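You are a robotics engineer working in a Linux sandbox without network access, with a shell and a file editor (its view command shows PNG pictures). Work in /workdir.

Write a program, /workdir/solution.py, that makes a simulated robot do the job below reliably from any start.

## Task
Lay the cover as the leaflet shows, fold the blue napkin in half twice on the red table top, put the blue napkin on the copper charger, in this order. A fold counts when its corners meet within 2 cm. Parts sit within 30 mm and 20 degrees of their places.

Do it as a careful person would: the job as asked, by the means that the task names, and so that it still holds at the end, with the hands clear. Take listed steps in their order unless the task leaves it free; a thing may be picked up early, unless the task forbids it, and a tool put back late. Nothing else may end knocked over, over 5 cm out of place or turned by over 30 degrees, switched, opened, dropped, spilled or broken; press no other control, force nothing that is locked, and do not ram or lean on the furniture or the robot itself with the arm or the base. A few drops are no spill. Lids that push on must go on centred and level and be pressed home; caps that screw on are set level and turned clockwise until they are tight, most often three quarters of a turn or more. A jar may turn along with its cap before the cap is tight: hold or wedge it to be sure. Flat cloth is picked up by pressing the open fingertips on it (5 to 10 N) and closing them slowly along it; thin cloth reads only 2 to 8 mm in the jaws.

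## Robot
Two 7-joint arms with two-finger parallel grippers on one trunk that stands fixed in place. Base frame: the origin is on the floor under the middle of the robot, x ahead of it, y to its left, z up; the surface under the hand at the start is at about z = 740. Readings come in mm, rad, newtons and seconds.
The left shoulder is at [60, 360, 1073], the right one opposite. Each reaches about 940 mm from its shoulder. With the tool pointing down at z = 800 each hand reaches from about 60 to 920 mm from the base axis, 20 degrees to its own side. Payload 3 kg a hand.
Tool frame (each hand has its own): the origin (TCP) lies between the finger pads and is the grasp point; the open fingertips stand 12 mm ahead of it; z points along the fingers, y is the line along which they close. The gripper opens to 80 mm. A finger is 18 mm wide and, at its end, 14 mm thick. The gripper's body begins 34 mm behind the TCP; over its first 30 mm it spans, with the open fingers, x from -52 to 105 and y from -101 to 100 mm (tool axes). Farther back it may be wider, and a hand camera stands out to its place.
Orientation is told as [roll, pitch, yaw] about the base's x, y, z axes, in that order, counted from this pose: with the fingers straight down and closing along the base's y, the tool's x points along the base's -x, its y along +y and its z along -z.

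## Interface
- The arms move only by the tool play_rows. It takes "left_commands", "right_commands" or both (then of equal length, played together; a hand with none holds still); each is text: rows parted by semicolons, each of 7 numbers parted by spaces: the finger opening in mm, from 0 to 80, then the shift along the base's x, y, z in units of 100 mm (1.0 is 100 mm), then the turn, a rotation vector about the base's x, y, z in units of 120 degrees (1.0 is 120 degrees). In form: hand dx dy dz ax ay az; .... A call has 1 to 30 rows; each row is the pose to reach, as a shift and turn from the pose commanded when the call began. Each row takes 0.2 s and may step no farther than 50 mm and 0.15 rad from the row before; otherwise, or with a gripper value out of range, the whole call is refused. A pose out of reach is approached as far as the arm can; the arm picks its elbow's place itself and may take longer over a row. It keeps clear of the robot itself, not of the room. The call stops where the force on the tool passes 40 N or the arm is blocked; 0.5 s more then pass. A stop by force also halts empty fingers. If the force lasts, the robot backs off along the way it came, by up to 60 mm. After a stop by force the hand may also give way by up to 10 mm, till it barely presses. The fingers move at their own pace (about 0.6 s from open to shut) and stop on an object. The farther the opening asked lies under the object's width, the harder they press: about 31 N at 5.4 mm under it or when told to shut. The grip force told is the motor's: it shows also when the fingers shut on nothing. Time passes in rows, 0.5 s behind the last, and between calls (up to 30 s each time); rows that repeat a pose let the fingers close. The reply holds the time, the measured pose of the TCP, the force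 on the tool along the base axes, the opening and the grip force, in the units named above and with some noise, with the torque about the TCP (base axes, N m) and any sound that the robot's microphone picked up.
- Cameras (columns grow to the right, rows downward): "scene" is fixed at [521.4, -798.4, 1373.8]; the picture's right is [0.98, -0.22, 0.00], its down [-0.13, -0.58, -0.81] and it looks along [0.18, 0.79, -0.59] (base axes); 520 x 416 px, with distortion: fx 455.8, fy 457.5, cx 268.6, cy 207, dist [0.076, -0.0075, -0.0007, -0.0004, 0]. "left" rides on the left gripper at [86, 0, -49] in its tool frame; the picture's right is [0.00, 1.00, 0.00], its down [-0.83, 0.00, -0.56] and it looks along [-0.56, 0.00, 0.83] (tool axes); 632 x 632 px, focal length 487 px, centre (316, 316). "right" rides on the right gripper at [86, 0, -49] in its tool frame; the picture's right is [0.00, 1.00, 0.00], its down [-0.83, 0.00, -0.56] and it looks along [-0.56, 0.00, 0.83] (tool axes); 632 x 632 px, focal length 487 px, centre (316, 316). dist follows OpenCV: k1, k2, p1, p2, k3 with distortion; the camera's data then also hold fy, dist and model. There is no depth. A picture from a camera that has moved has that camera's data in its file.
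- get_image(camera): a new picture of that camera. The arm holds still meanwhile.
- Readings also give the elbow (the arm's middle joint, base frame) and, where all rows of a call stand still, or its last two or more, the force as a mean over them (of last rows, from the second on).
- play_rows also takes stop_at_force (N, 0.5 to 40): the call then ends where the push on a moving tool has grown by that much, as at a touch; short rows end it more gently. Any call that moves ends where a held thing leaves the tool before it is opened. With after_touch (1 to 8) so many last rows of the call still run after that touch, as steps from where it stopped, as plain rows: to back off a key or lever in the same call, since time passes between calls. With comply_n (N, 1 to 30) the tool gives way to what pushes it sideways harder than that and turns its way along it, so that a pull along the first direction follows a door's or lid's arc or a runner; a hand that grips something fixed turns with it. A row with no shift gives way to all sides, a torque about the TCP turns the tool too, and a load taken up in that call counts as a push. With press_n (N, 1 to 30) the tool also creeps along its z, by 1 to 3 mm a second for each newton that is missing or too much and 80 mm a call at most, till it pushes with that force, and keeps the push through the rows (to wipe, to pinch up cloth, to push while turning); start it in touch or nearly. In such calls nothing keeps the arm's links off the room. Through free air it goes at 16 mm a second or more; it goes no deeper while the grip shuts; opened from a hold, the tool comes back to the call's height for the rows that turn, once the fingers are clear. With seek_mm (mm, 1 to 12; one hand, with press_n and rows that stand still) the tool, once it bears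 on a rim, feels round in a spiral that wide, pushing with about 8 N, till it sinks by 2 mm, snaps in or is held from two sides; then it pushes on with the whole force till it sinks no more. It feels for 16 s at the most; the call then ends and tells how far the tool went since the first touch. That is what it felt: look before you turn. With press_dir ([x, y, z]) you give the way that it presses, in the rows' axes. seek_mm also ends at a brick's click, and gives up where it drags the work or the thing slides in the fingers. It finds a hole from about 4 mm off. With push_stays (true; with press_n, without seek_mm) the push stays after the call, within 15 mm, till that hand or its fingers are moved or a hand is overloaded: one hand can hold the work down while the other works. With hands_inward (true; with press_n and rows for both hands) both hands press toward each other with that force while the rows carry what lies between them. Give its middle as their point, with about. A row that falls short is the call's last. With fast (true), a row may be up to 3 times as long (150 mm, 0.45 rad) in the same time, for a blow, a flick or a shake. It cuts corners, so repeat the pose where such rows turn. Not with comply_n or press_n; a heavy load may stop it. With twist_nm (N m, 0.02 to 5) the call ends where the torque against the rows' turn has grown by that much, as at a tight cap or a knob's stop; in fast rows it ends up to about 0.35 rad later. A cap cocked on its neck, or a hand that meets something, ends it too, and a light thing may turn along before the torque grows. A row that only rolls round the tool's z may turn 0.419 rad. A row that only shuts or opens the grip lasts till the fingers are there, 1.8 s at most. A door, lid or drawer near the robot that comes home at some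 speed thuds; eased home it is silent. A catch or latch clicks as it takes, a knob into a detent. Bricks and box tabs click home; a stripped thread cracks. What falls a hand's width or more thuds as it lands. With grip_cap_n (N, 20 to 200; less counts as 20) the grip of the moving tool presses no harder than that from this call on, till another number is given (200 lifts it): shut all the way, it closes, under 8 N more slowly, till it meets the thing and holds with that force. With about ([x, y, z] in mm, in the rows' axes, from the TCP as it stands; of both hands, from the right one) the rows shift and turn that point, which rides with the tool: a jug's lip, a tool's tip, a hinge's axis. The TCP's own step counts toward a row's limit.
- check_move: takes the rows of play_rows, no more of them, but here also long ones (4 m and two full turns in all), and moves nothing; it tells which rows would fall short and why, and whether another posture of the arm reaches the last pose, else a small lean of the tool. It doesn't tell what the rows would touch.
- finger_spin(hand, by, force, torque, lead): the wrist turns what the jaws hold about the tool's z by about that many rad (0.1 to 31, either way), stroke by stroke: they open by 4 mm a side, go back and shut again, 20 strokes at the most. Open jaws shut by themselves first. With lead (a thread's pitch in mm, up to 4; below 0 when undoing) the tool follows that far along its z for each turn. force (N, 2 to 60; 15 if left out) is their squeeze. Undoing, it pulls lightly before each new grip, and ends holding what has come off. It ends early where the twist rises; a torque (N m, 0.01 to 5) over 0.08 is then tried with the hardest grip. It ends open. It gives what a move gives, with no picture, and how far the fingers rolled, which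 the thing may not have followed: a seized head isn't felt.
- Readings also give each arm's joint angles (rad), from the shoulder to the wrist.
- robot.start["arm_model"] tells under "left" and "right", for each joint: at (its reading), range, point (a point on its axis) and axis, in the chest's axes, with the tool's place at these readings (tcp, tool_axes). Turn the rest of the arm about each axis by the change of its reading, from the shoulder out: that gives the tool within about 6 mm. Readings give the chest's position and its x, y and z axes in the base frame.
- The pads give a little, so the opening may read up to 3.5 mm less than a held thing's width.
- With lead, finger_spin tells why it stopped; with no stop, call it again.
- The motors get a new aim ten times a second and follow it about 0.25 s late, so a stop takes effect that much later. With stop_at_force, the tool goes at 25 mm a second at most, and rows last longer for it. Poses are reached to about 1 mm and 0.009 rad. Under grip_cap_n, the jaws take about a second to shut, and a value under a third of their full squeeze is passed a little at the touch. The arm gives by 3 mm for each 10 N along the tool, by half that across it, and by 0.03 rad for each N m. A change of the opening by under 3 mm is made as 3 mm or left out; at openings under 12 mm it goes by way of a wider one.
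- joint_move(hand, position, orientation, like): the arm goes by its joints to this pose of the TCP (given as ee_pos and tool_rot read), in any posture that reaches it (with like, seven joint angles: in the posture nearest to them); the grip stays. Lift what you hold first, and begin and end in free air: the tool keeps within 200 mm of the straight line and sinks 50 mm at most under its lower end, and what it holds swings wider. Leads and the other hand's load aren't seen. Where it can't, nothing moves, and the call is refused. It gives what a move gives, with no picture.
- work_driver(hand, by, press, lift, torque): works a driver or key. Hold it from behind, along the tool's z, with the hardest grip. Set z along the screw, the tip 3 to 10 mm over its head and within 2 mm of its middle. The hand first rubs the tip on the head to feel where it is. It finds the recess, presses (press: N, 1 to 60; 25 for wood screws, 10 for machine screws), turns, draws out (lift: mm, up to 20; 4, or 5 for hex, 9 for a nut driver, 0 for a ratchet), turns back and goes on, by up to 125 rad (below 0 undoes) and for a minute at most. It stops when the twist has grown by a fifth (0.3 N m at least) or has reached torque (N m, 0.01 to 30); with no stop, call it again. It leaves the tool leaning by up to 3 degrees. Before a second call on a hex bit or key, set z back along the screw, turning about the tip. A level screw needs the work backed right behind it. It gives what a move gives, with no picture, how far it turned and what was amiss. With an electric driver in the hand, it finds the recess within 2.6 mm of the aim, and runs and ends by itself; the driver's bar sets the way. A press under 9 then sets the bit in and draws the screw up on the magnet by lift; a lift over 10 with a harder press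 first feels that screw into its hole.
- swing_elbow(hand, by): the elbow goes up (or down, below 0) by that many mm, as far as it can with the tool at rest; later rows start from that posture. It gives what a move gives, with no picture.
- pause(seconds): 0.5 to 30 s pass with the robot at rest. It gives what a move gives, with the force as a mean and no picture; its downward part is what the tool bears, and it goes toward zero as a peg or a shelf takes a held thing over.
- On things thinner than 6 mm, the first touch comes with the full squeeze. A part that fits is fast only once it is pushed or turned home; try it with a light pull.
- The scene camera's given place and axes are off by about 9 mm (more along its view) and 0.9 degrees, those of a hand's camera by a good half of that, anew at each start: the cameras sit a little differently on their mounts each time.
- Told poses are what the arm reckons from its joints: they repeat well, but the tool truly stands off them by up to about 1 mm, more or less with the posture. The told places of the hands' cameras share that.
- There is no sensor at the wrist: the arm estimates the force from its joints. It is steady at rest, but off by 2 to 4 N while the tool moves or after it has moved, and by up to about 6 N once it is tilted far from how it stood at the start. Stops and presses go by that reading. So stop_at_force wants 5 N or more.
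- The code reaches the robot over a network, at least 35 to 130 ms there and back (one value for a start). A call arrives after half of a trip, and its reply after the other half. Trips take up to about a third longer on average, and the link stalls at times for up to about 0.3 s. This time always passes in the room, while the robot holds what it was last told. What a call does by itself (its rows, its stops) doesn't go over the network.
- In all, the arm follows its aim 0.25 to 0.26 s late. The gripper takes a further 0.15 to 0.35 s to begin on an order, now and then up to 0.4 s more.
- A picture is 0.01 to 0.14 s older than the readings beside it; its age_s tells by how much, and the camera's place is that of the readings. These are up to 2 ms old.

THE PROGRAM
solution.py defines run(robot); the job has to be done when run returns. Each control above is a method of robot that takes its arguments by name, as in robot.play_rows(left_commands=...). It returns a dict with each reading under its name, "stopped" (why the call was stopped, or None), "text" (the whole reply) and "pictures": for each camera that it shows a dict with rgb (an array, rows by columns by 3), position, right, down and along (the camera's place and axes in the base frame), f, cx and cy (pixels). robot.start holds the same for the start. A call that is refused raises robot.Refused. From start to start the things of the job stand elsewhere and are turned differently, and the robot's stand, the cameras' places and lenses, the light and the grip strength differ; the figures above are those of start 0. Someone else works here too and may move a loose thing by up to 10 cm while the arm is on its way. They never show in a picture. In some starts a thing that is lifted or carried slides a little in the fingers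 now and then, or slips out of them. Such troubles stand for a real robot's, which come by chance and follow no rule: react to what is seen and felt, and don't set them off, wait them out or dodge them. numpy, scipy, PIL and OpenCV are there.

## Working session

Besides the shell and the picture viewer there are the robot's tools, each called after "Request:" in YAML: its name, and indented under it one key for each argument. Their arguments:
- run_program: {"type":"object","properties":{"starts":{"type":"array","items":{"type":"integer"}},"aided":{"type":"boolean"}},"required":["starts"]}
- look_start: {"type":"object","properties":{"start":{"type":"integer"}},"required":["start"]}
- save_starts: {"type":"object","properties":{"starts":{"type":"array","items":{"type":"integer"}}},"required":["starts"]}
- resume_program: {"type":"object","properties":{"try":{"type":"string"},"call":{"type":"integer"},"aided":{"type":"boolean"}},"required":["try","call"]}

Start 0 reads:
clock: 0.0
left_ee_pos: [525.7, 319.7, 991.8]
left_tool_rot: [0.0, -0.002, 0.0]
left_wrist_force: [0.0, 0.0, 0.0]
left_torque: [0.0, 0.0, 0.0]
left_width: 80.1
left_grip_force: 0.1
left_joint angles: [0.002, -0.133, 0.084, 2.445, 0.016, 0.827, 0.075]
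left_elbow: [100.2, 353.0, 1396.9]
right_ee_pos: [546.9, -213.0, 993.8]
right_tool_rot: [0.0, 0.002, 0.004]
right_wrist_force: [0.0, 0.0, 0.0]
right_torque: [0.0, 0.0, 0.0]
right_width: 80.1
right_grip_force: 0.0
right_joint angles: [0.222, -0.017, 0.072, 2.304, 0.003, 0.857, 0.288]
right_elbow: [132.9, -337.0, 1389.9]
chest position: [0.0, -0.0, 1072.9]
chest axes: [[1.0, -0.0004, 0.0], [0.0004, 1.0, 0.0], [0.0, 0.0, 1.0]]
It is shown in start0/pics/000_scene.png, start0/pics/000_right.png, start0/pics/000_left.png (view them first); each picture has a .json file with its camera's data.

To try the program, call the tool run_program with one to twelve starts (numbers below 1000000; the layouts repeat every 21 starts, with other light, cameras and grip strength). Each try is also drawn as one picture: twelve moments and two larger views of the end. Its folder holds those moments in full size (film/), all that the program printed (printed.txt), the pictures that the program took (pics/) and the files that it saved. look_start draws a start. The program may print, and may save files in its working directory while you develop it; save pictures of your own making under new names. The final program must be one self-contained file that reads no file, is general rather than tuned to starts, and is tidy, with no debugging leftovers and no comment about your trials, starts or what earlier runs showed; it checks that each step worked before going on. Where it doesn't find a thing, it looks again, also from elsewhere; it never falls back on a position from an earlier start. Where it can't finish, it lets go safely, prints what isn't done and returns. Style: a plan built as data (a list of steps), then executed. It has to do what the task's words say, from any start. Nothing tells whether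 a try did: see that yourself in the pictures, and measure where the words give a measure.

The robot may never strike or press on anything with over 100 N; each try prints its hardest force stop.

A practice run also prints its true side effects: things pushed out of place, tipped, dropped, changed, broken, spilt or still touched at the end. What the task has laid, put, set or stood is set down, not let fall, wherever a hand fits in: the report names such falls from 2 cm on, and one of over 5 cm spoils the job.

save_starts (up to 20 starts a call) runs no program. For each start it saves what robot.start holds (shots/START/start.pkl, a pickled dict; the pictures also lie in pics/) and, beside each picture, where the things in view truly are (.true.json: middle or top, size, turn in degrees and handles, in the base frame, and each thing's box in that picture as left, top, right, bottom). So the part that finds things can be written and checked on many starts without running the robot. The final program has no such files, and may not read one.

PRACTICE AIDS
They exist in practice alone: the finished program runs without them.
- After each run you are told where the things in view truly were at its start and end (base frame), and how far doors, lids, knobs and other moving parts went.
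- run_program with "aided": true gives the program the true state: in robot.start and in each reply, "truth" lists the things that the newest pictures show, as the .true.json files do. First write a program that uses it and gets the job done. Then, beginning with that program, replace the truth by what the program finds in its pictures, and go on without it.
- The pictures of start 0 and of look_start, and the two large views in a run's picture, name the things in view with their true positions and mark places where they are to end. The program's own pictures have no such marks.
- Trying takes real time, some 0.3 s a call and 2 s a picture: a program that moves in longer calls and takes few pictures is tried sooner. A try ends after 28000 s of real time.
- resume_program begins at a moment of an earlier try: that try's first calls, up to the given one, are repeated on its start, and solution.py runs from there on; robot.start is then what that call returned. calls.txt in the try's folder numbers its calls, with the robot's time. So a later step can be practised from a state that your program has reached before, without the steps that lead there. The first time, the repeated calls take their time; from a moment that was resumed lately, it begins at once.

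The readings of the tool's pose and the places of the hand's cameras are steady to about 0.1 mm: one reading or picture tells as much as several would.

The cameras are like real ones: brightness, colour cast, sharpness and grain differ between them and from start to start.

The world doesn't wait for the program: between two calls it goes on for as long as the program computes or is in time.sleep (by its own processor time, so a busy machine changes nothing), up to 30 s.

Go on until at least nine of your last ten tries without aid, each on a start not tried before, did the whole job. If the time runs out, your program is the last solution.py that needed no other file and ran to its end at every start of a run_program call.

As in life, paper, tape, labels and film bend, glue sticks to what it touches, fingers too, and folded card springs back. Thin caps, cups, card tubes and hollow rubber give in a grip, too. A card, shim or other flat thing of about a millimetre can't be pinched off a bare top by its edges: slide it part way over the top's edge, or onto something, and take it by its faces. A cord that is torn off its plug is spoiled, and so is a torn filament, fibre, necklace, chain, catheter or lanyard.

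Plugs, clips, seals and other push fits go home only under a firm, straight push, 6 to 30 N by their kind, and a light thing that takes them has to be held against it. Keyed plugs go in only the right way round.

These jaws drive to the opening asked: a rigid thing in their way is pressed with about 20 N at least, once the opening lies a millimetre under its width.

```bash
cd /workdir; ls -laR . | head -50; cat start0/pics/*.json; nproc; free -g; python3 -c "import cv2, numpy, scipy, PIL; print(cv2.__version__, numpy.__version__, scipy.__version__, PIL.__version__)"; pip list 2>/dev/null
```

```text
.:
total 16
drwxr-xr-x  4 agent agent 4096 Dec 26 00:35 .
drwxr-xr-x 22 root  root  4096 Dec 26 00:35 ..
drwxr-xr-x  2 agent agent 4096 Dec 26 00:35 pics
drwxr-xr-x  3 agent agent 4096 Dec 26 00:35 start0

./pics:
total 8
drwxr-xr-x 2 agent agent 4096 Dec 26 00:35 .
drwxr-xr-x 4 agent agent 4096 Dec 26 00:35 ..

./start0:
total 12
drwxr-xr-x 3 agent agent 4096 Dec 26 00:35 .
drwxr-xr-x 4 agent agent 4096 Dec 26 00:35 ..
drwxr-xr-x 2 agent agent 4096 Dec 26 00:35 pics

./start0/pics:
total 1308
drwxr-xr-x 2 agent agent   4096 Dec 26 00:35 .
drwxr-xr-x 3 agent agent   4096 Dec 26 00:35 ..
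-rw-r--r-- 1 agent agent    193 Jan  1  1970 000_left.json
-rw-r--r-- 1 agent agent 561302 Jan  1  1970 000_left.png
-rw-r--r-- 1 agent agent    193 Jan  1  1970 000_right.json
-rw-r--r-- 1 agent agent 438235 Jan  1  1970 000_right.png
-rw-r--r-- 1 agent agent    276 Jan  1  1970 000_scene.json
-rw-r--r-- 1 agent agent 313886 Jan  1  1970 000_scene.png
{"position": [439.7, 319.7, 1039.9], "right": [-0.0011, 1.0, -0.0004], "down": [0.8262, 0.001, 0.5633], "along": [0.5633, 0.0003, -0.8262], "f": 487.3, "cx": 316.0, "cy": 316.0, "age_s": 0.021}{"position": [460.4, -212.3, 1042.7], "right": [-0.0041, 1.0, 0.0006], "down": [0.8284, 0.003, 0.5602], "along": [0.5602, 0.0028, -0.8284], "f": 487.3, "cx": 316.0, "cy": 316.0, "age_s": 0.023}{"position": [521.4, -798.4, 1373.8], "right": [0.9752, -0.2213, 0.0], "down": [-0.1309, -0.5771, -0.8061], "along": [0.1784, 0.7861, -0.5918], "f": 455.8, "cx": 268.6, "cy": 207.0, "fy": 457.5, "dist": [0.076, -0.0075, -0.0007, -0.0004, 0], "model": "radial", "age_s": 0.041}2
               total        used        free      shared  buff/cache   available
Mem:               3           0           3           0           0           3
Swap:              0           0           0
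4.12.0 2.3.5 1.16.1 12.3.0
```

View /workdir/start0/pics/000_scene.png

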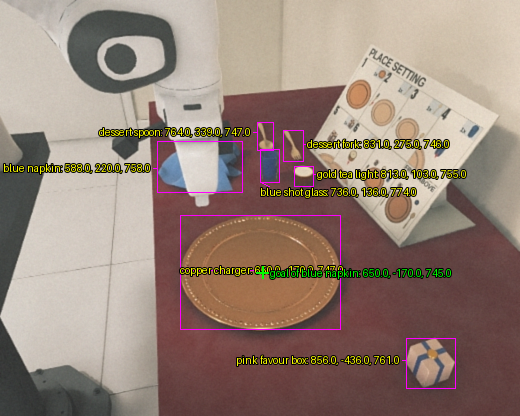

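View /workdir/start0/pics/000_right.png

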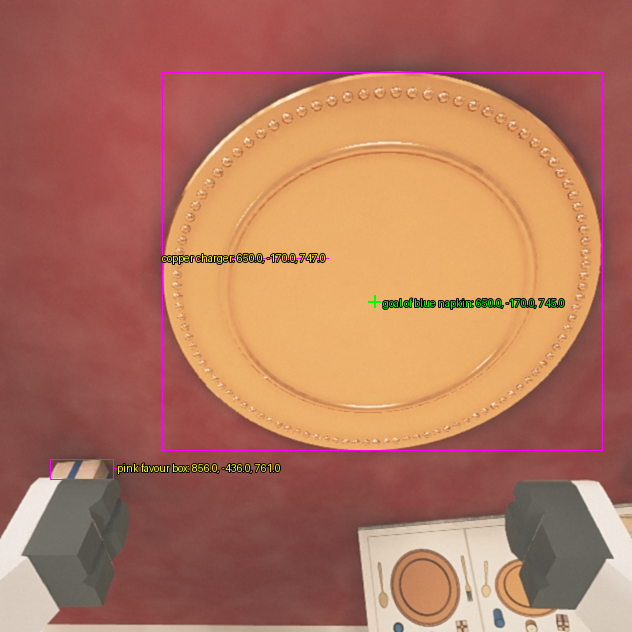

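View /workdir/start0/pics/000_left.png

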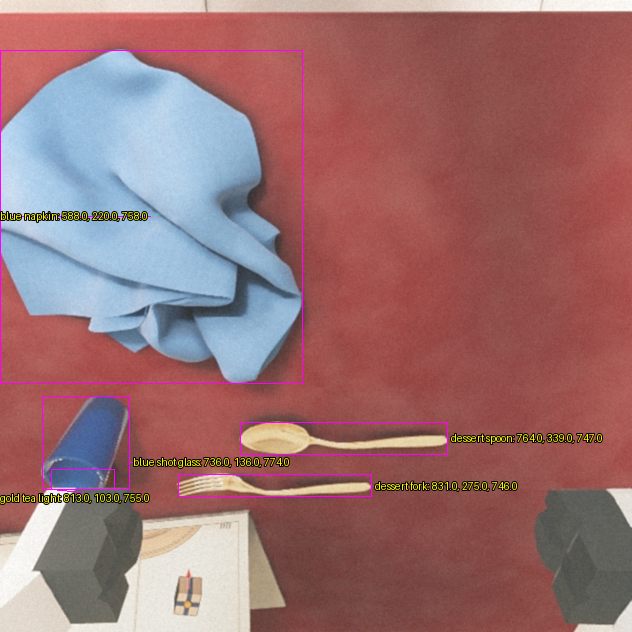

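Request:
save_starts:
  starts: [0,1,2,3,4,5,6,7,8,9,10,11,12,13,14,15,16,17,18,19]

```text
shots/0: start.pkl, pics/000_scene.true.json, pics/000_right.true.json, pics/000_left.true.json
shots/1: start.pkl, pics/000_scene.true.json, pics/000_right.true.json, pics/000_left.true.json
shots/2: start.pkl, pics/000_scene.true.json, pics/000_right.true.json, pics/000_left.true.json
shots/3: start.pkl, pics/000_scene.true.json, pics/000_right.true.json, pics/000_left.true.json
shots/4: start.pkl, pics/000_scene.true.json, pics/000_right.true.json, pics/000_left.true.json
shots/5: start.pkl, pics/000_scene.true.json, pics/000_right.true.json, pics/000_left.true.json
shots/6: start.pkl, pics/000_scene.true.json, pics/000_right.true.json, pics/000_left.true.json
shots/7: start.pkl, pics/000_scene.true.json, pics/000_right.true.json, pics/000_left.true.json
shots/8: start.pkl, pics/000_scene.true.json, pics/000_right.true.json, pics/000_left.true.json
shots/9: start.pkl, pics/000_scene.true.json, pics/000_right.true.json, pics/000_left.true.json
shots/10: start.pkl, pics/000_scene.true.json, pics/000_right.true.json, pics/000_left.true.json
shots/11: start.pkl, pics/000_scene.true.json, pics/000_right.true.json, pics/000_left.true.json
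shots/12: start.pkl, pics/000_scene.true.json, pics/000_right.true.json, pics/000_left.true.json
shots/13: start.pkl, pics/000_scene.true.json, pics/000_right.true.json, pics/000_left.true.json
shots/14: start.pkl, pics/000_scene.true.json, pics/000_right.true.json, pics/000_left.true.json
shots/15: start.pkl, pics/000_scene.true.json, pics/000_right.true.json, pics/000_left.true.json
shots/16: start.pkl, pics/000_scene.true.json, pics/000_right.true.json, pics/000_left.true.json
shots/17: start.pkl, pics/000_scene.true.json, pics/000_right.true.json, pics/000_left.true.json
shots/18: start.pkl, pics/000_scene.true.json, pics/000_right.true.json, pics/000_left.true.json
shots/19: start.pkl, pics/000_scene.true.json, pics/000_right.true.json, pics/000_left.true.json
```

Request:
look_start:
  start: 1

```text
clock: 0.0
left_ee_pos: [535.0, 233.3, 1012.5]
left_tool_rot: [0.0, 0.0, -0.002]
left_wrist_force: [0.0, 0.0, 0.0]
left_torque: [0.0, 0.0, 0.0]
left_width: 80.0
left_grip_force: 0.0
left_joint angles: [0.154, -0.096, 0.105, 2.34, 0.012, 0.895, 0.25]
left_elbow: [110.1, 343.3, 1395.0]
right_ee_pos: [501.8, -110.1, 1034.2]
right_tool_rot: [0.002, 0.0, -0.002]
right_wrist_force: [0.0, 0.0, 0.0]
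right_torque: [0.0, 0.0, 0.0]
right_width: 80.0
right_grip_force: 0.1
right_joint angles: [0.429, -0.079, 0.084, 2.26, 0.009, 0.958, 0.51]
right_elbow: [109.0, -330.0, 1394.1]
chest position: [0.1, 0.1, 1073.0]
chest axes: [[1.0, -0.0004, 0.0], [0.0004, 1.0, 0.0], [0.0, 0.0, 1.0]]
pictures: runs/002_start1/pics/000_scene.png, runs/002_start1/pics/000_right.png, runs/002_start1/pics/000_left.png
```

```bash
cd /workdir; cat shots/0/pics/000_scene.true.json; echo; cat shots/1/pics/000_scene.true.json; echo; python3 -c "
import pickle
d=pickle.load(open('shots/0/start.pkl','rb'))
for k,v in d.items():
    if k=='pictures':
        for c,p in v.items(): print(c,{a:(b if a!='rgb' else b.shape) for a,b in p.items()})
    else: print(k,v)
"
mkdir -p tmp
python3 -c "
import cv2,numpy as np
for j in range(2):
  ims=[cv2.imread(f'shots/{i}/pics/000_scene.png') for i in range(j*10,j*10+10)]
  for k,im in enumerate(ims): cv2.putText(im,str(j*10+k),(5,25),0,0.8,(0,255,0),2)
  print([im.shape for im in ims])
  ims=[cv2.resize(im,(520,416)) for im in ims]+[np.zeros((416,520,3),np.uint8)]*2
  cv2.imwrite(f'tmp/scenes{j}.png',np.vstack([np.hstack(ims[r*4:r*4+4]) for r in range(3)]))
"
```

```text
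{"time_s": 0.0, "things": [{"name": "dessert fork", "centre": [831.0, 275.0, 746.0], "size": [180.0, 22.0, 13.0], "yaw": -92.0, "tilt": 0, "foot_top_z": [740.0, 753.0], "box": [283, 130, 303, 161]}, {"name": "dessert spoon", "centre": [764.0, 339.0, 747.0], "size": [180.0, 39.0, 14.0], "yaw": -94.0, "tilt": 0, "foot_top_z": [739.0, 754.0], "box": [257, 122, 273, 150]}, {"name": "blue shot glass", "centre": [736.0, 136.0, 774.0], "size": [45.0, 43.0, 68.0], "yaw": -62.0, "tilt": 0, "foot_top_z": [740.0, 808.0], "box": [260, 149, 279, 182]}, {"name": "pink favour box", "centre": [856.0, -436.0, 761.0], "size": [45.0, 45.0, 42.0], "yaw": -82.0, "tilt": 0, "foot_top_z": [740.0, 782.0], "box": [406, 338, 455, 388]}, {"name": "gold tea light", "centre": [813.0, 103.0, 755.0], "size": [48.0, 48.0, 30.0], "yaw": -95.0, "tilt": 0, "foot_top_z": [740.0, 770.0], "box": [294, 166, 313, 186]}, {"name": "blue napkin", "centre": [588.0, 220.0, 758.0], "corners": [[638.0, 104.0, 741.0], [681.0, 276.0, 744.0], [500.0, 275.0, 748.0], [491.0, 155.0, 744.0]], "top_z": 796.0, "own_corners": [[619.0, 304.0, 742.0], [673.0, 174.0, 741.0], [638.0, 104.0, 741.0], [505.0, 228.0, 741.0]], "lies_open": 0.29, "box": [157, 141, 242, 192]}, {"name": "red table top", "top": [810.0, 0.0, 740.0], "size": [1280.0, 700.0], "yaw": -90.0}, {"name": "cover charger", "top": [650.0, -170.0, 745.0], "size": [210.0, 210.0], "yaw": -90.0}, {"name": "copper charger", "centre": [650.0, -170.0, 747.0], "size": [302.0, 302.0, 15.0], "yaw": -90.0, "tilt": 0, "foot_top_z": [740.0, 755.0], "box": [180, 215, 340, 329]}]}
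{"time_s": 0.0, "things": [{"name": "dessert fork", "centre": [843.0, 246.0, 746.0], "size": [180.0, 22.0, 13.0], "yaw": -92.0, "tilt": 0, "foot_top_z": [740.0, 753.0], "box": [113, 254, 170, 341]}, {"name": "dessert spoon", "centre": [742.0, 292.0, 747.0], "size": [180.0, 39.0, 14.0], "yaw": -111.0, "tilt": 0, "foot_top_z": [739.0, 754.0], "box": [147, 289, 227, 374]}, {"name": "blue shot glass", "centre": [712.0, 145.0, 774.0], "size": [45.0, 43.0, 68.0], "yaw": -82.0, "tilt": 0, "foot_top_z": [740.0, 808.0], "box": [220, 231, 246, 275]}, {"name": "pink favour box", "centre": [890.0, -281.0, 761.0], "size": [45.0, 45.0, 42.0], "yaw": -88.0, "tilt": 0, "foot_top_z": [740.0, 782.0], "box": [203, 116, 226, 142]}, {"name": "gold tea light", "centre": [766.0, 45.0, 755.0], "size": [48.0, 48.0, 30.0], "yaw": -119.0, "tilt": 0, "foot_top_z": [740.0, 770.0], "box": [210, 208, 234, 233]}, {"name": "blue napkin", "centre": [588.0, 220.0, 758.0], "corners": [[638.0, 104.0, 741.0], [681.0, 276.0, 744.0], [500.0, 275.0, 748.0], [491.0, 155.0, 744.0]], "top_z": 796.0, "own_corners": [[619.0, 304.0, 742.0], [673.0, 174.0, 741.0], [638.0, 104.0, 741.0], [505.0, 228.0, 741.0]], "lies_open": 0.29, "box": [228, 259, 369, 353]}, {"name": "red table top", "top": [810.0, 0.0, 740.0], "size": [1280.0, 700.0], "yaw": -90.0}, {"name": "cover charger", "top": [650.0, -170.0, 745.0], "size": [210.0, 210.0], "yaw": -90.0}, {"name": "copper charger", "centre": [650.0, -170.0, 747.0], "size": [302.0, 302.0, 15.0], "yaw": -90.0, "tilt": 0, "foot_top_z": [740.0, 755.0], "box": [234, 134, 368, 214]}]}
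stopped None
text clock: 0.0
left_ee_pos: [525.7, 319.7, 991.8]
left_tool_rot: [0.0, -0.002, 0.0]
left_wrist_force: [0.0, 0.0, 0.0]
left_torque: [0.0, 0.0, 0.0]
left_width: 80.1
left_grip_force: 0.1
left_joint angles: [0.002, -0.133, 0.084, 2.445, 0.016, 0.827, 0.075]
left_elbow: [100.2, 353.0, 1396.9]
right_ee_pos: [546.9, -213.0, 993.8]
right_tool_rot: [0.0, 0.002, 0.004]
right_wrist_force: [0.0, 0.0, 0.0]
right_torque: [0.0, 0.0, 0.0]
right_width: 80.1
right_grip_force: 0.0
right_joint angles: [0.222, -0.017, 0.072, 2.304, 0.003, 0.857, 0.288]
right_elbow: [132.9, -337.0, 1389.9]
chest position: [0.0, -0.0, 1072.9]
chest axes: [[1.0, -0.0004, 0.0], [0.0004, 1.0, 0.0], [0.0, 0.0, 1.0]]
clock 0.0
left_ee_pos [525.7, 319.7, 991.8]
left_tool_rot [0.0, -0.002, 0.0]
left_wrist_force [0.0, 0.0, 0.0]
left_torque [0.0, 0.0, 0.0]
left_width 80.1
left_grip_force 0.1
left_joint angles [0.002, -0.133, 0.084, 2.445, 0.016, 0.827, 0.075]
left_elbow [100.2, 353.0, 1396.9]
right_ee_pos [546.9, -213.0, 993.8]
right_tool_rot [0.0, 0.002, 0.004]
right_wrist_force [0.0, 0.0, 0.0]
right_torque [0.0, 0.0, 0.0]
right_width 80.1
right_grip_force 0.0
right_joint angles [0.222, -0.017, 0.072, 2.304, 0.003, 0.857, 0.288]
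right_elbow [132.9, -337.0, 1389.9]
chest position [0.0, -0.0, 1072.9]
chest axes [[1.0, -0.0004, 0.0], [0.0004, 1.0, 0.0], [0.0, 0.0, 1.0]]
scene {'position': array([ 521.4, -798.4, 1373.8]), 'right': array([ 0.9752, -0.2213,  0.    ]), 'down': array([-0.1309, -0.5771, -0.8061]), 'along': array([ 0.1784,  0.7861, -0.5918]), 'f': 455.8, 'cx': 268.6, 'cy': 207.0, 'fy': 457.5, 'dist': array([ 0.076 , -0.0075, -0.0007, -0.0004,  0.    ]), 'model': 'radial', 'age_s': 0.041, 'rgb': (416, 520, 3)}
right {'position': array([ 460.4, -212.3, 1042.7]), 'right': array([-4.1e-03,  1.0e+00,  6.0e-04]), 'down': array([0.8284, 0.003 , 0.5602]), 'along': array([ 0.5602,  0.0028, -0.8284]), 'f': 487.3, 'cx': 316.0, 'cy': 316.0, 'age_s': 0.023, 'rgb': (632, 632, 3)}
left {'position': array([ 439.7,  319.7, 1039.9]), 'right': array([-1.1e-03,  1.0e+00, -4.0e-04]), 'down': array([0.8262, 0.001 , 0.5633]), 'along': array([ 5.633e-01,  3.000e-04, -8.262e-01]), 'f': 487.3, 'cx': 316.0, 'cy': 316.0, 'age_s': 0.021, 'rgb': (632, 632, 3)}
arm_model {'left': {'at': [0.00262, -0.13299, 0.08308, 2.44486, 0.01553, 0.82694, 0.07557], 'range': [[-2.86234, 2.86234], [-1.72788, 1.72788], [-2.86234, 2.86234], [0.10472, 3.03687], [-2.86234, 2.86234], [-0.57596, 3.12414], [-3.64774, 2.07694]], 'point': [[60.0, 360.0, 0.0], [60.0, 360.0, 0.0], [18.1, 360.1, 313.2], [99.6, 353.1, 324.1], [437.4, 326.5, 125.6], [437.4, 326.5, 125.6], [525.4, 319.9, 18.8]], 'axis': [[0.0, 0.0, -1.0], [0.0026, 1.0, 0.0], [0.1326, -0.0003, -0.9912], [0.0848, 0.9963, 0.011], [-0.7354, 0.0551, 0.6754], [0.0743, 0.9972, -0.0005], [-0.0023, 0.0007, 1.0]], 'slides': [False, False, False, False, False, False, False], 'tcp': [525.7, 319.8, -81.2], 'tool_axes': [[-1.0, -0.0012, -0.0023], [-0.0012, 1.0, -0.0007], [0.0023, -0.0007, -1.0]]},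 'right': {'at': [0.22253, -0.01763, 0.07086, 2.30331, 0.00297, 0.85731, 0.28746], 'range': [[-2.86234, 2.86234], [-1.72788, 1.72788], [-2.86234, 2.86234], [0.10472, 3.03687], [-2.86234, 2.86234], [-0.57596, 3.12414], [-3.64774, 2.07694]], 'point': [[60.0, -360.0, 0.0], [60.0, -360.0, 0.0], [54.6, -361.2, 316.0], [133.5, -337.4, 317.4], [462.9, -238.1, 127.9], [462.9, -238.1, 127.9], [547.1, -212.7, 20.8]], 'axis': [[0.0, 0.0, 1.0], [-0.2207, 0.9753, 0.0], [-0.0172, -0.0039, 0.9998], [-0.2892, 0.9573, -0.0012], [0.7231, 0.2176, -0.6556], [-0.2874, 0.9578, 0.001], [-0.0016, 0.0005, -1.0]], 'slides': [False, False, False, False, False, False, False], 'tcp': [546.9, -212.7, -79.2], 'tool_axes': [[-1.0, -0.004, 0.0016], [-0.004, 1.0, 0.0005], [-0.0016, 0.0005, -1.0]]}}
[(416, 520, 3), (416, 520, 3), (416, 520, 3), (416, 520, 3), (416, 520, 3), (416, 520, 3), (416, 520, 3), (416, 520, 3), (416, 520, 3), (416, 520, 3)]
[(416, 520, 3), (416, 520, 3), (416, 520, 3), (416, 520, 3), (416, 520, 3), (416, 520, 3), (416, 520, 3), (416, 520, 3), (416, 520, 3), (416, 520, 3)]
```

View /workdir/tmp/scenes0.png

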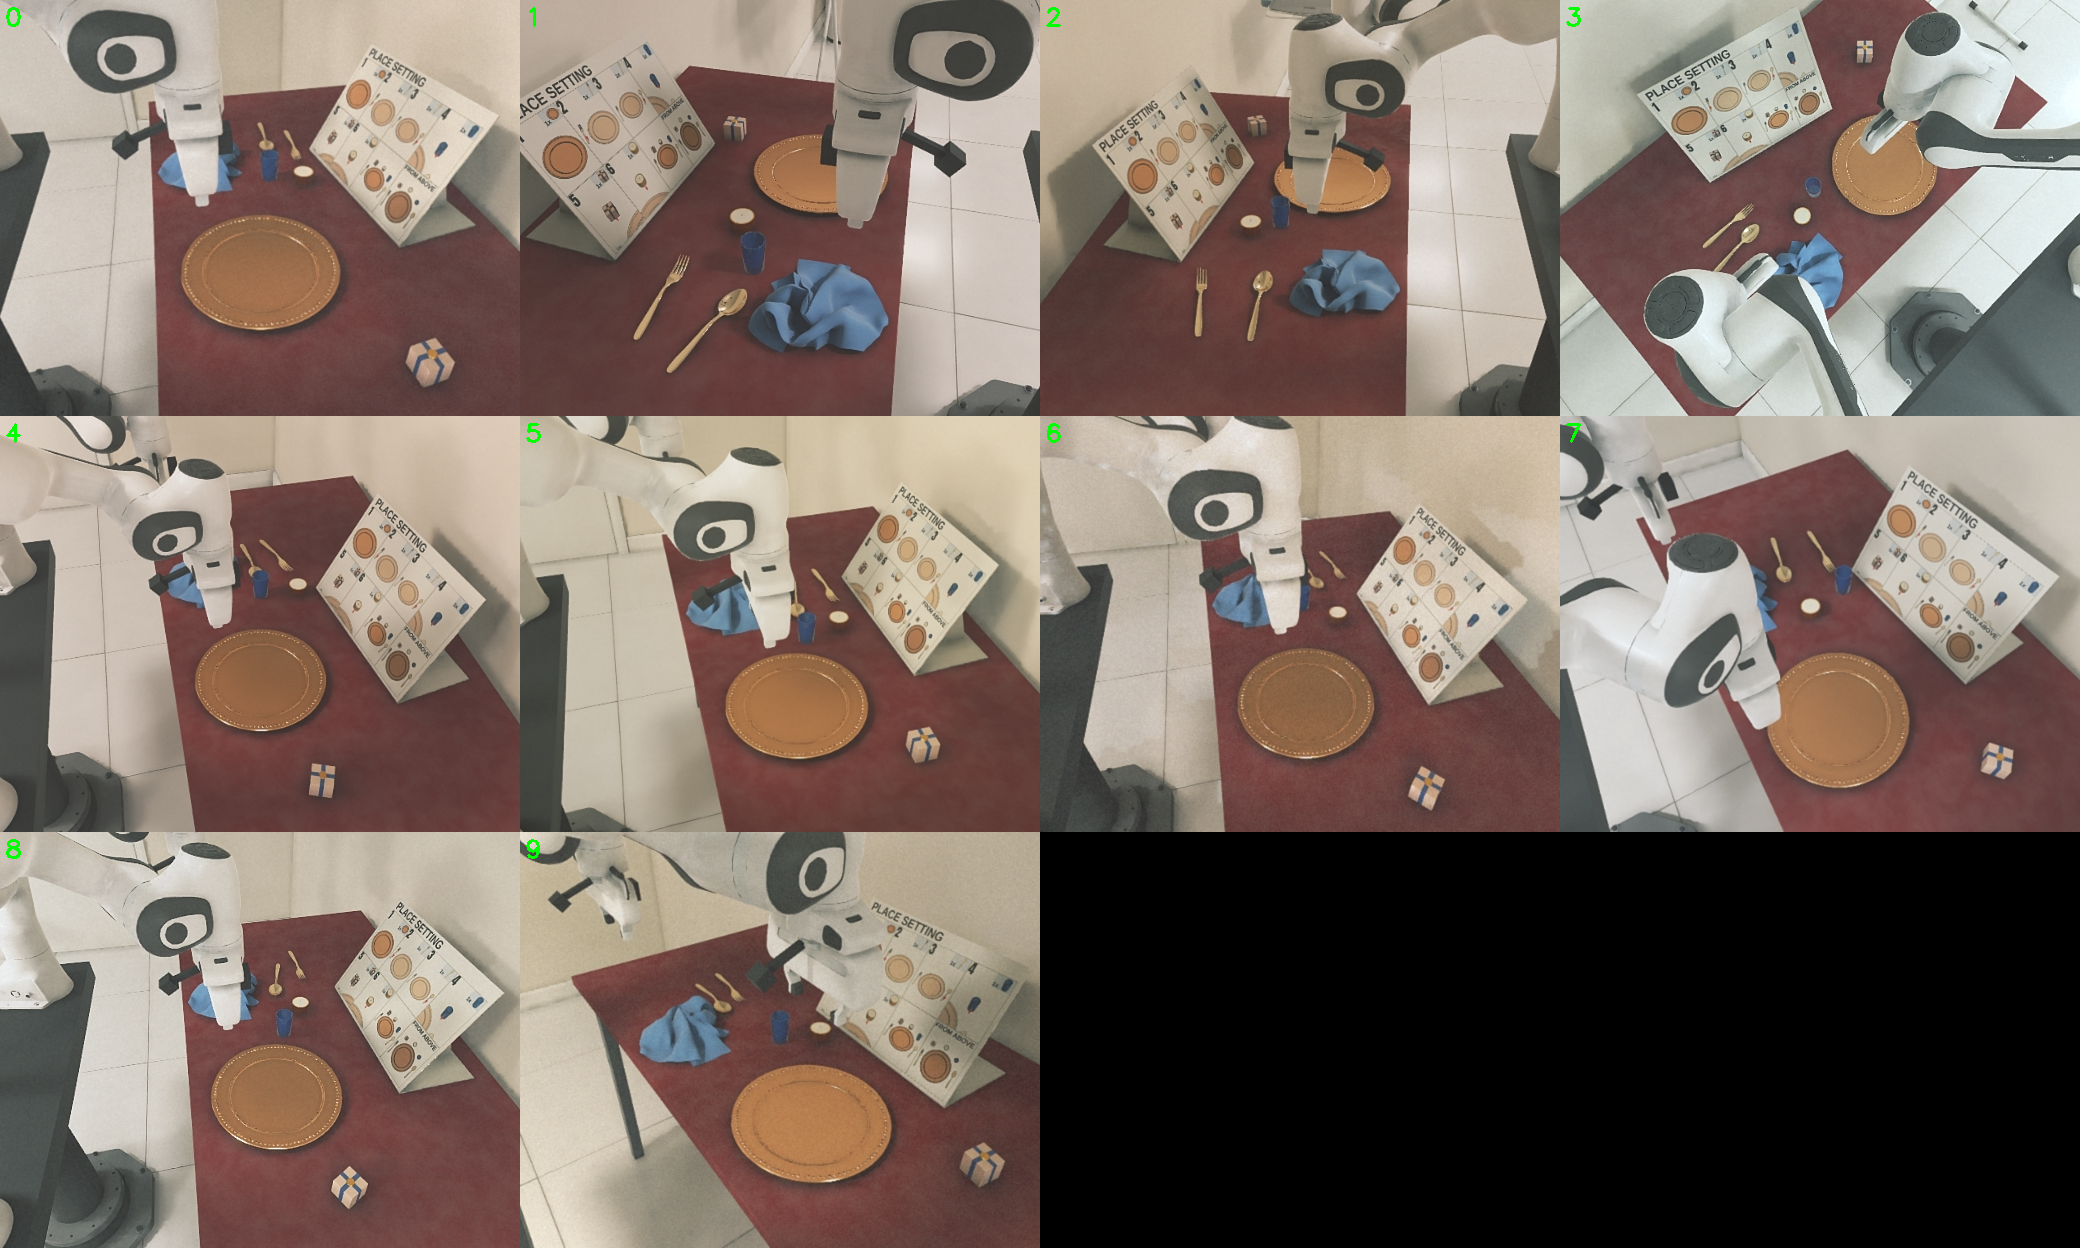

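View /workdir/tmp/scenes1.png

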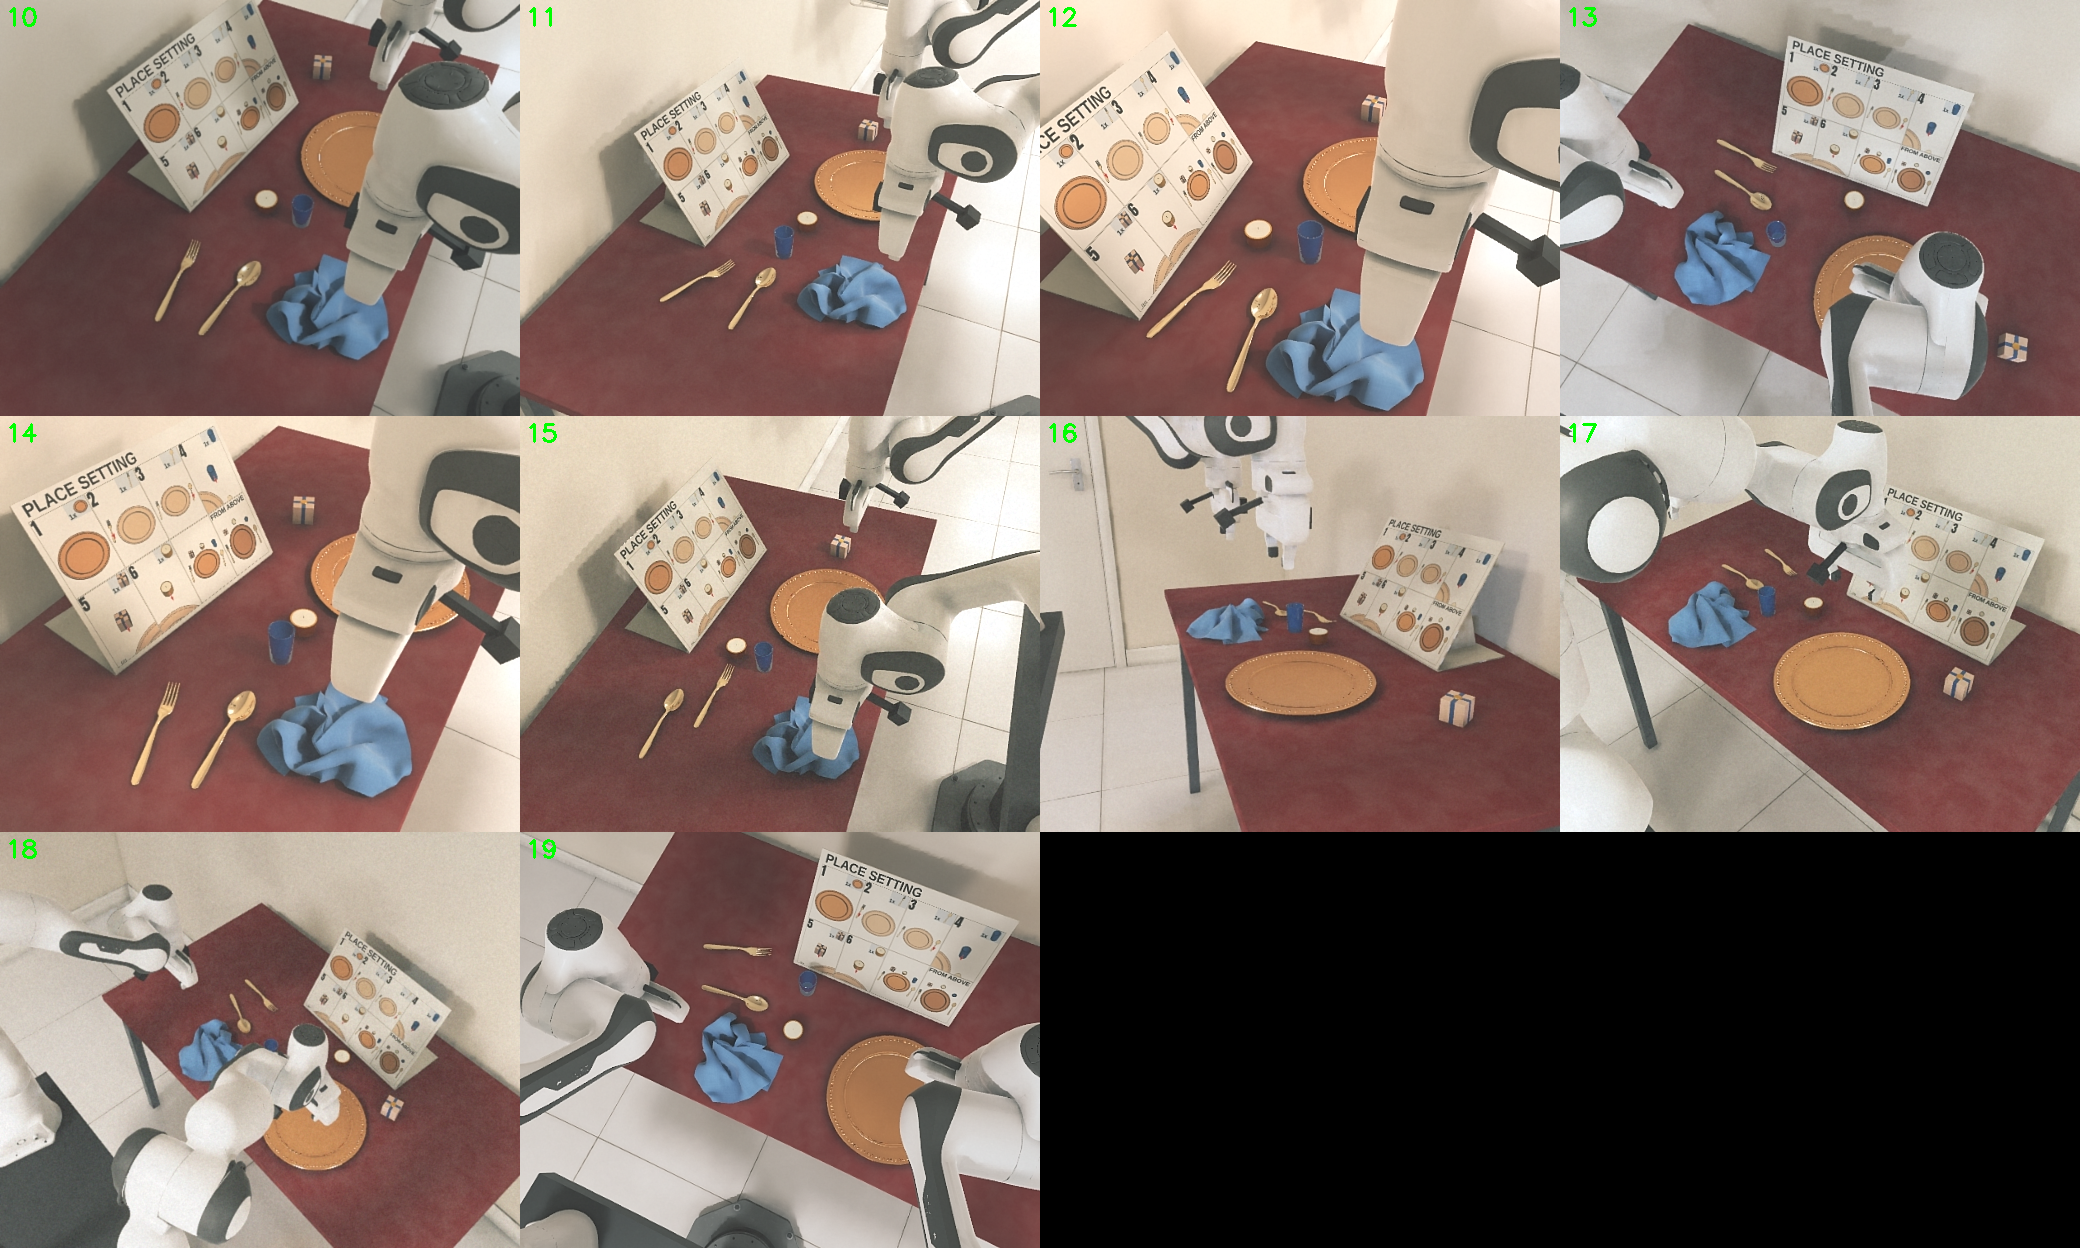

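```bash
cd /workdir; python3 -c "
import json,pickle
for i in range(20):
    th={}
    for c in ['scene','left','right']:
        for t in json.load(open(f'shots/{i}/pics/000_{c}.true.json'))['things']: th[t['name']]=t
    d=pickle.load(open(f'shots/{i}/start.pkl','rb'))
    s=f'{i:2d} '
    for n in ['dessert fork','dessert spoon','blue shot glass','pink favour box','gold tea light','copper charger']:
        t=th.get(n)
        s+= (n.split()[-1][:4]+'(%d,%d,%d) '%(t['centre'][0],t['centre'][1],t['yaw'])) if t else n+' none '
    t=th['blue napkin']; s+=' nap'+str(t['centre'])+str(t['own_corners'][0])+str(t['lies_open'])
    s+=' tab'+str(th['red table top']['top'])+str(th['red table top']['yaw'])
    print(s, set(th)-{'dessert fork','dessert spoon','blue shot glass','pink favour box','gold tea light','copper charger','blue napkin','red table top','cover charger'})
    print('     ',d['left_ee_pos'],d['right_ee_pos'],d['left_tool_rot'],d['right_tool_rot'],d['chest position'],d['pictures']['left']['f'],d['pictures']['left']['rgb'].shape, 'dist' in d['pictures']['left'])
"
```

```text
 0 fork(831,275,-92) spoo(764,339,-94) glas(736,136,-62) box(856,-436,-82) ligh(813,103,-95) char(650,-170,-90)  nap[588.0, 220.0, 758.0][619.0, 304.0, 742.0]0.29 tab[810.0, 0.0, 740.0]-90.0 set()
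      [525.7, 319.7, 991.8] [546.9, -213.0, 993.8] [0.0, -0.002, 0.0] [0.0, 0.002, 0.004] [0.0, -0.0, 1072.9] 487.3 (632, 632, 3) False
 1 fork(843,246,-92) spoo(742,292,-111) glas(712,145,-82) box(890,-281,-88) ligh(766,45,-119) char(650,-170,-90)  nap[588.0, 220.0, 758.0][619.0, 304.0, 742.0]0.29 tab[810.0, 0.0, 740.0]-90.0 set()
      [535.0, 233.3, 1012.5] [501.8, -110.1, 1034.2] [0.0, 0.0, -0.002] [0.002, 0.0, -0.002] [0.1, 0.1, 1073.0] 487.3 (632, 632, 3) False
 2 fork(859,298,-75) spoo(742,292,-87) glas(748,29,-87) box(903,-400,-60) ligh(810,65,-94) char(650,-170,-90)  nap[588.0, 220.0, 758.0][619.0, 304.0, 742.0]0.29 tab[810.0, 0.0, 740.0]-90.0 {'leaflet'}
      [628.6, 269.6, 1019.4] [617.1, -169.6, 985.0] [0.0, 0.0, -0.002] [0.0, 0.0, -0.002] [-0.1, 0.0, 1073.1] 487.3 (632, 632, 3) False
 3 fork(827,272,-92) spoo(762,301,-85) glas(733,30,-76) box(939,-376,-44) ligh(699,106,-110) char(650,-170,-90)  nap[588.0, 220.0, 758.0][619.0, 304.0, 742.0]0.29 tab[810.0, 0.0, 740.0]-90.0 {'leaflet'}
      [610.8, 323.7, 1046.4] [646.7, -150.3, 1039.7] [0.0, 0.001, 0.0] [0.0, 0.0, -0.001] [0.2, -0.0, 1073.2] 487.3 (632, 632, 3) False
 4 fork(796,271,-73) spoo(718,260,-85) glas(716,117,-95) box(706,-463,-112) ligh(817,105,-66) char(650,-170,-90)  nap[588.0, 220.0, 758.0][619.0, 304.0, 742.0]0.29 tab[810.0, 0.0, 740.0]-90.0 set()
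      [492.7, 275.4, 992.8] [548.3, -207.2, 1035.4] [0.0, 0.0, -0.002] [0.0, 0.0, 0.0] [-0.1, 0.1, 1072.8] 487.3 (632, 632, 3) False
 5 fork(852,237,-87) spoo(757,200,-102) glas(735,31,-129) box(850,-357,-91) ligh(828,59,-71) char(650,-170,-90)  nap[588.0, 220.0, 758.0][619.0, 304.0, 742.0]0.29 tab[810.0, 0.0, 740.0]-90.0 set()
      [468.3, 212.5, 1059.3] [562.3, -254.6, 1049.6] [0.0, 0.0, 0.001] [0.0, 0.0, 0.0] [0.1, -0.0, 1073.1] 487.3 (632, 632, 3) False
 6 fork(851,334,-79) spoo(769,304,-81) glas(712,153,-67) box(817,-429,-48) ligh(795,77,-83) char(650,-170,-90)  nap[588.0, 220.0, 758.0][619.0, 304.0, 742.0]0.29 tab[810.0, 0.0, 740.0]-90.0 set()
      [563.9, 350.2, 986.0] [583.7, -224.2, 1069.1] [0.0, 0.0, -0.002] [-0.002, -0.002, 0.0] [0.0, -0.0, 1073.1] 487.3 (632, 632, 3) False
 7 fork(855,374,-95) spoo(741,402,-103) glas(840,229,-97) box(871,-311,-49) ligh(731,202,-123) char(650,-70,-90)  nap[588.0, 320.0, 758.0][619.0, 405.0, 742.0]0.29 tab[810.0, 100.0, 740.0]-90.0 set()
      [472.9, 326.7, 1052.1] [481.4, -57.8, 1028.9] [0.002, 0.0, 0.002] [0.0, -0.002, 0.0] [-0.1, -0.1, 1072.9] 487.3 (632, 632, 3) False
 8 fork(826,331,-89) spoo(746,268,-106) glas(713,27,-128) box(733,-426,-62) ligh(781,112,-70) char(650,-170,-90)  nap[588.0, 220.0, 758.0][619.0, 304.0, 742.0]0.29 tab[810.0, 0.0, 740.0]-90.0 set()
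      [530.5, 235.9, 1043.0] [552.0, -137.2, 997.1] [0.0, 0.0, 0.0] [0.0, 0.0, 0.0] [-0.0, 0.0, 1073.0] 487.3 (632, 632, 3) False
 9 fork(776,347,-97) spoo(710,324,-91) glas(752,75,-93) box(811,-431,-98) ligh(834,27,-100) char(650,-170,-90)  nap[588.0, 220.0, 758.0][619.0, 304.0, 742.0]0.29 tab[810.0, 0.0, 740.0]-90.0 set()
      [494.7, 280.2, 1011.3] [598.7, -227.4, 1059.2] [0.0, 0.0, -0.002] [0.0, 0.0, 0.0] [0.2, 0.2, 1073.1] 487.3 (632, 632, 3) False
10 fork(872,289,-83) spoo(760,275,-99) glas(713,51,-63) box(866,-407,-70) ligh(797,51,-92) char(650,-170,-90)  nap[588.0, 220.0, 758.0][619.0, 304.0, 742.0]0.29 tab[810.0, 0.0, 740.0]-90.0 {'leaflet'}
      [528.6, 233.7, 1042.1] [649.2, -199.8, 985.5] [0.0, 0.0, 0.0] [0.0, 0.0, -0.002] [-0.0, -0.0, 1073.2] 487.3 (632, 632, 3) False
11 fork(902,306,-121) spoo(773,303,-95) glas(764,153,-60) box(729,-399,-93) ligh(748,47,-88) char(650,-170,-90)  nap[588.0, 220.0, 758.0][619.0, 304.0, 742.0]0.29 tab[810.0, 0.0, 740.0]-90.0 {'leaflet'}
      [488.4, 294.8, 1021.7] [613.4, -146.1, 985.2] [0.0, 0.0, -0.001] [-0.002, 0.0, -0.002] [0.0, -0.1, 1072.9] 487.3 (632, 632, 3) False
12 fork(841,216,-107) spoo(721,243,-83) glas(703,57,-76) box(738,-407,-91) ligh(803,58,-71) char(650,-170,-90)  nap[588.0, 220.0, 758.0][619.0, 305.0, 742.0]0.29 tab[810.0, 0.0, 740.0]-90.0 set()
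      [498.3, 312.1, 1059.9] [621.7, -264.5, 1080.9] [0.0, 0.002, 0.002] [0.0, -0.002, -0.002] [0.0, -0.1, 1072.8] 487.3 (632, 632, 3) False
13 fork(850,287,-96) spoo(761,247,-101) glas(680,106,-60) box(670,-462,-80) ligh(842,-21,-86) char(650,-170,-90)  nap[588.0, 220.0, 758.0][619.0, 304.0, 742.0]0.29 tab[810.0, 0.0, 740.0]-90.0 set()
      [569.2, 295.9, 1058.7] [575.4, -210.9, 1028.1] [0.0, 0.0, 0.0] [0.0, 0.002, 0.0] [0.1, -0.1, 1073.2] 487.3 (632, 632, 3) False
14 fork(823,237,-71) spoo(727,195,-85) glas(734,10,-78) box(896,-380,-64) ligh(732,-69,-70) char(650,-270,-90)  nap[588.0, 120.0, 758.0][619.0, 205.0, 742.0]0.29 tab[810.0, -100.0, 740.0]-90.0 set()
      [512.0, 199.6, 1052.2] [531.6, -308.5, 1013.0] [0.0, 0.0, -0.002] [0.0, 0.0, 0.0] [0.2, -0.1, 1072.8] 487.3 (632, 632, 3) False
15 fork(820,270,-93) spoo(899,374,-91) glas(742,152,-56) box(687,-308,-95) ligh(821,135,-104) char(650,-70,-90)  nap[588.0, 320.0, 758.0][619.0, 404.0, 742.0]0.29 tab[810.0, 100.0, 740.0]-90.0 {'leaflet'}
      [499.5, 393.0, 999.0] [618.6, -188.5, 975.1] [0.002, 0.0, -0.004] [0.0, 0.0, 0.002] [-0.0, -0.2, 1073.1] 487.3 (632, 632, 3) False
16 fork(818,240,-72) spoo(730,326,-83) glas(734,144,-102) box(872,-389,-56) ligh(762,44,-114) char(650,-170,-90)  nap[588.0, 220.0, 758.0][619.0, 304.0, 742.0]0.29 tab[810.0, 0.0, 740.0]-90.0 set()
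      [584.8, 243.0, 984.9] [587.9, -244.9, 1025.9] [0.0, 0.002, 0.0] [0.0, 0.0, -0.001] [0.0, -0.1, 1073.0] 487.3 (632, 632, 3) False
17 fork(882,181,-104) spoo(756,203,-93) glas(702,33,-123) box(801,-474,-84) ligh(785,-49,-119) char(650,-270,-90)  nap[588.0, 120.0, 758.0][619.0, 204.0, 742.0]0.29 tab[810.0, -100.0, 740.0]-90.0 {'leaflet'}
      [572.2, 226.2, 1016.6] [613.9, -327.8, 1047.1] [0.0, 0.0, 0.0] [0.0, 0.0, 0.0] [-0.0, -0.1, 1073.1] 487.3 (632, 632, 3) False
18 fork(851,291,-96) spoo(746,280,-112) glas(709,79,-62) box(845,-295,-75) ligh(863,-77,-85) char(650,-170,-90)  nap[588.0, 220.0, 758.0][619.0, 304.0, 742.0]0.29 tab[810.0, 0.0, 740.0]-90.0 set()
      [553.2, 315.4, 1038.7] [564.4, -196.2, 980.9] [0.0, 0.0, 0.0] [0.0, 0.0, 0.0] [-0.1, -0.1, 1072.9] 487.3 (632, 632, 3) False
19 fork(845,333,-72) spoo(725,281,-84) glas(820,122,-116) box(777,-384,-53) ligh(701,106,-86) char(650,-170,-90)  nap[588.0, 220.0, 758.0][619.0, 304.0, 742.0]0.29 tab[810.0, 0.0, 740.0]-90.0 set()
      [572.3, 358.9, 1002.0] [636.6, -225.8, 1072.7] [0.0, 0.0, -0.003] [0.0, 0.0, 0.0] [-0.1, -0.0, 1072.9] 487.3 (632, 632, 3) False
```

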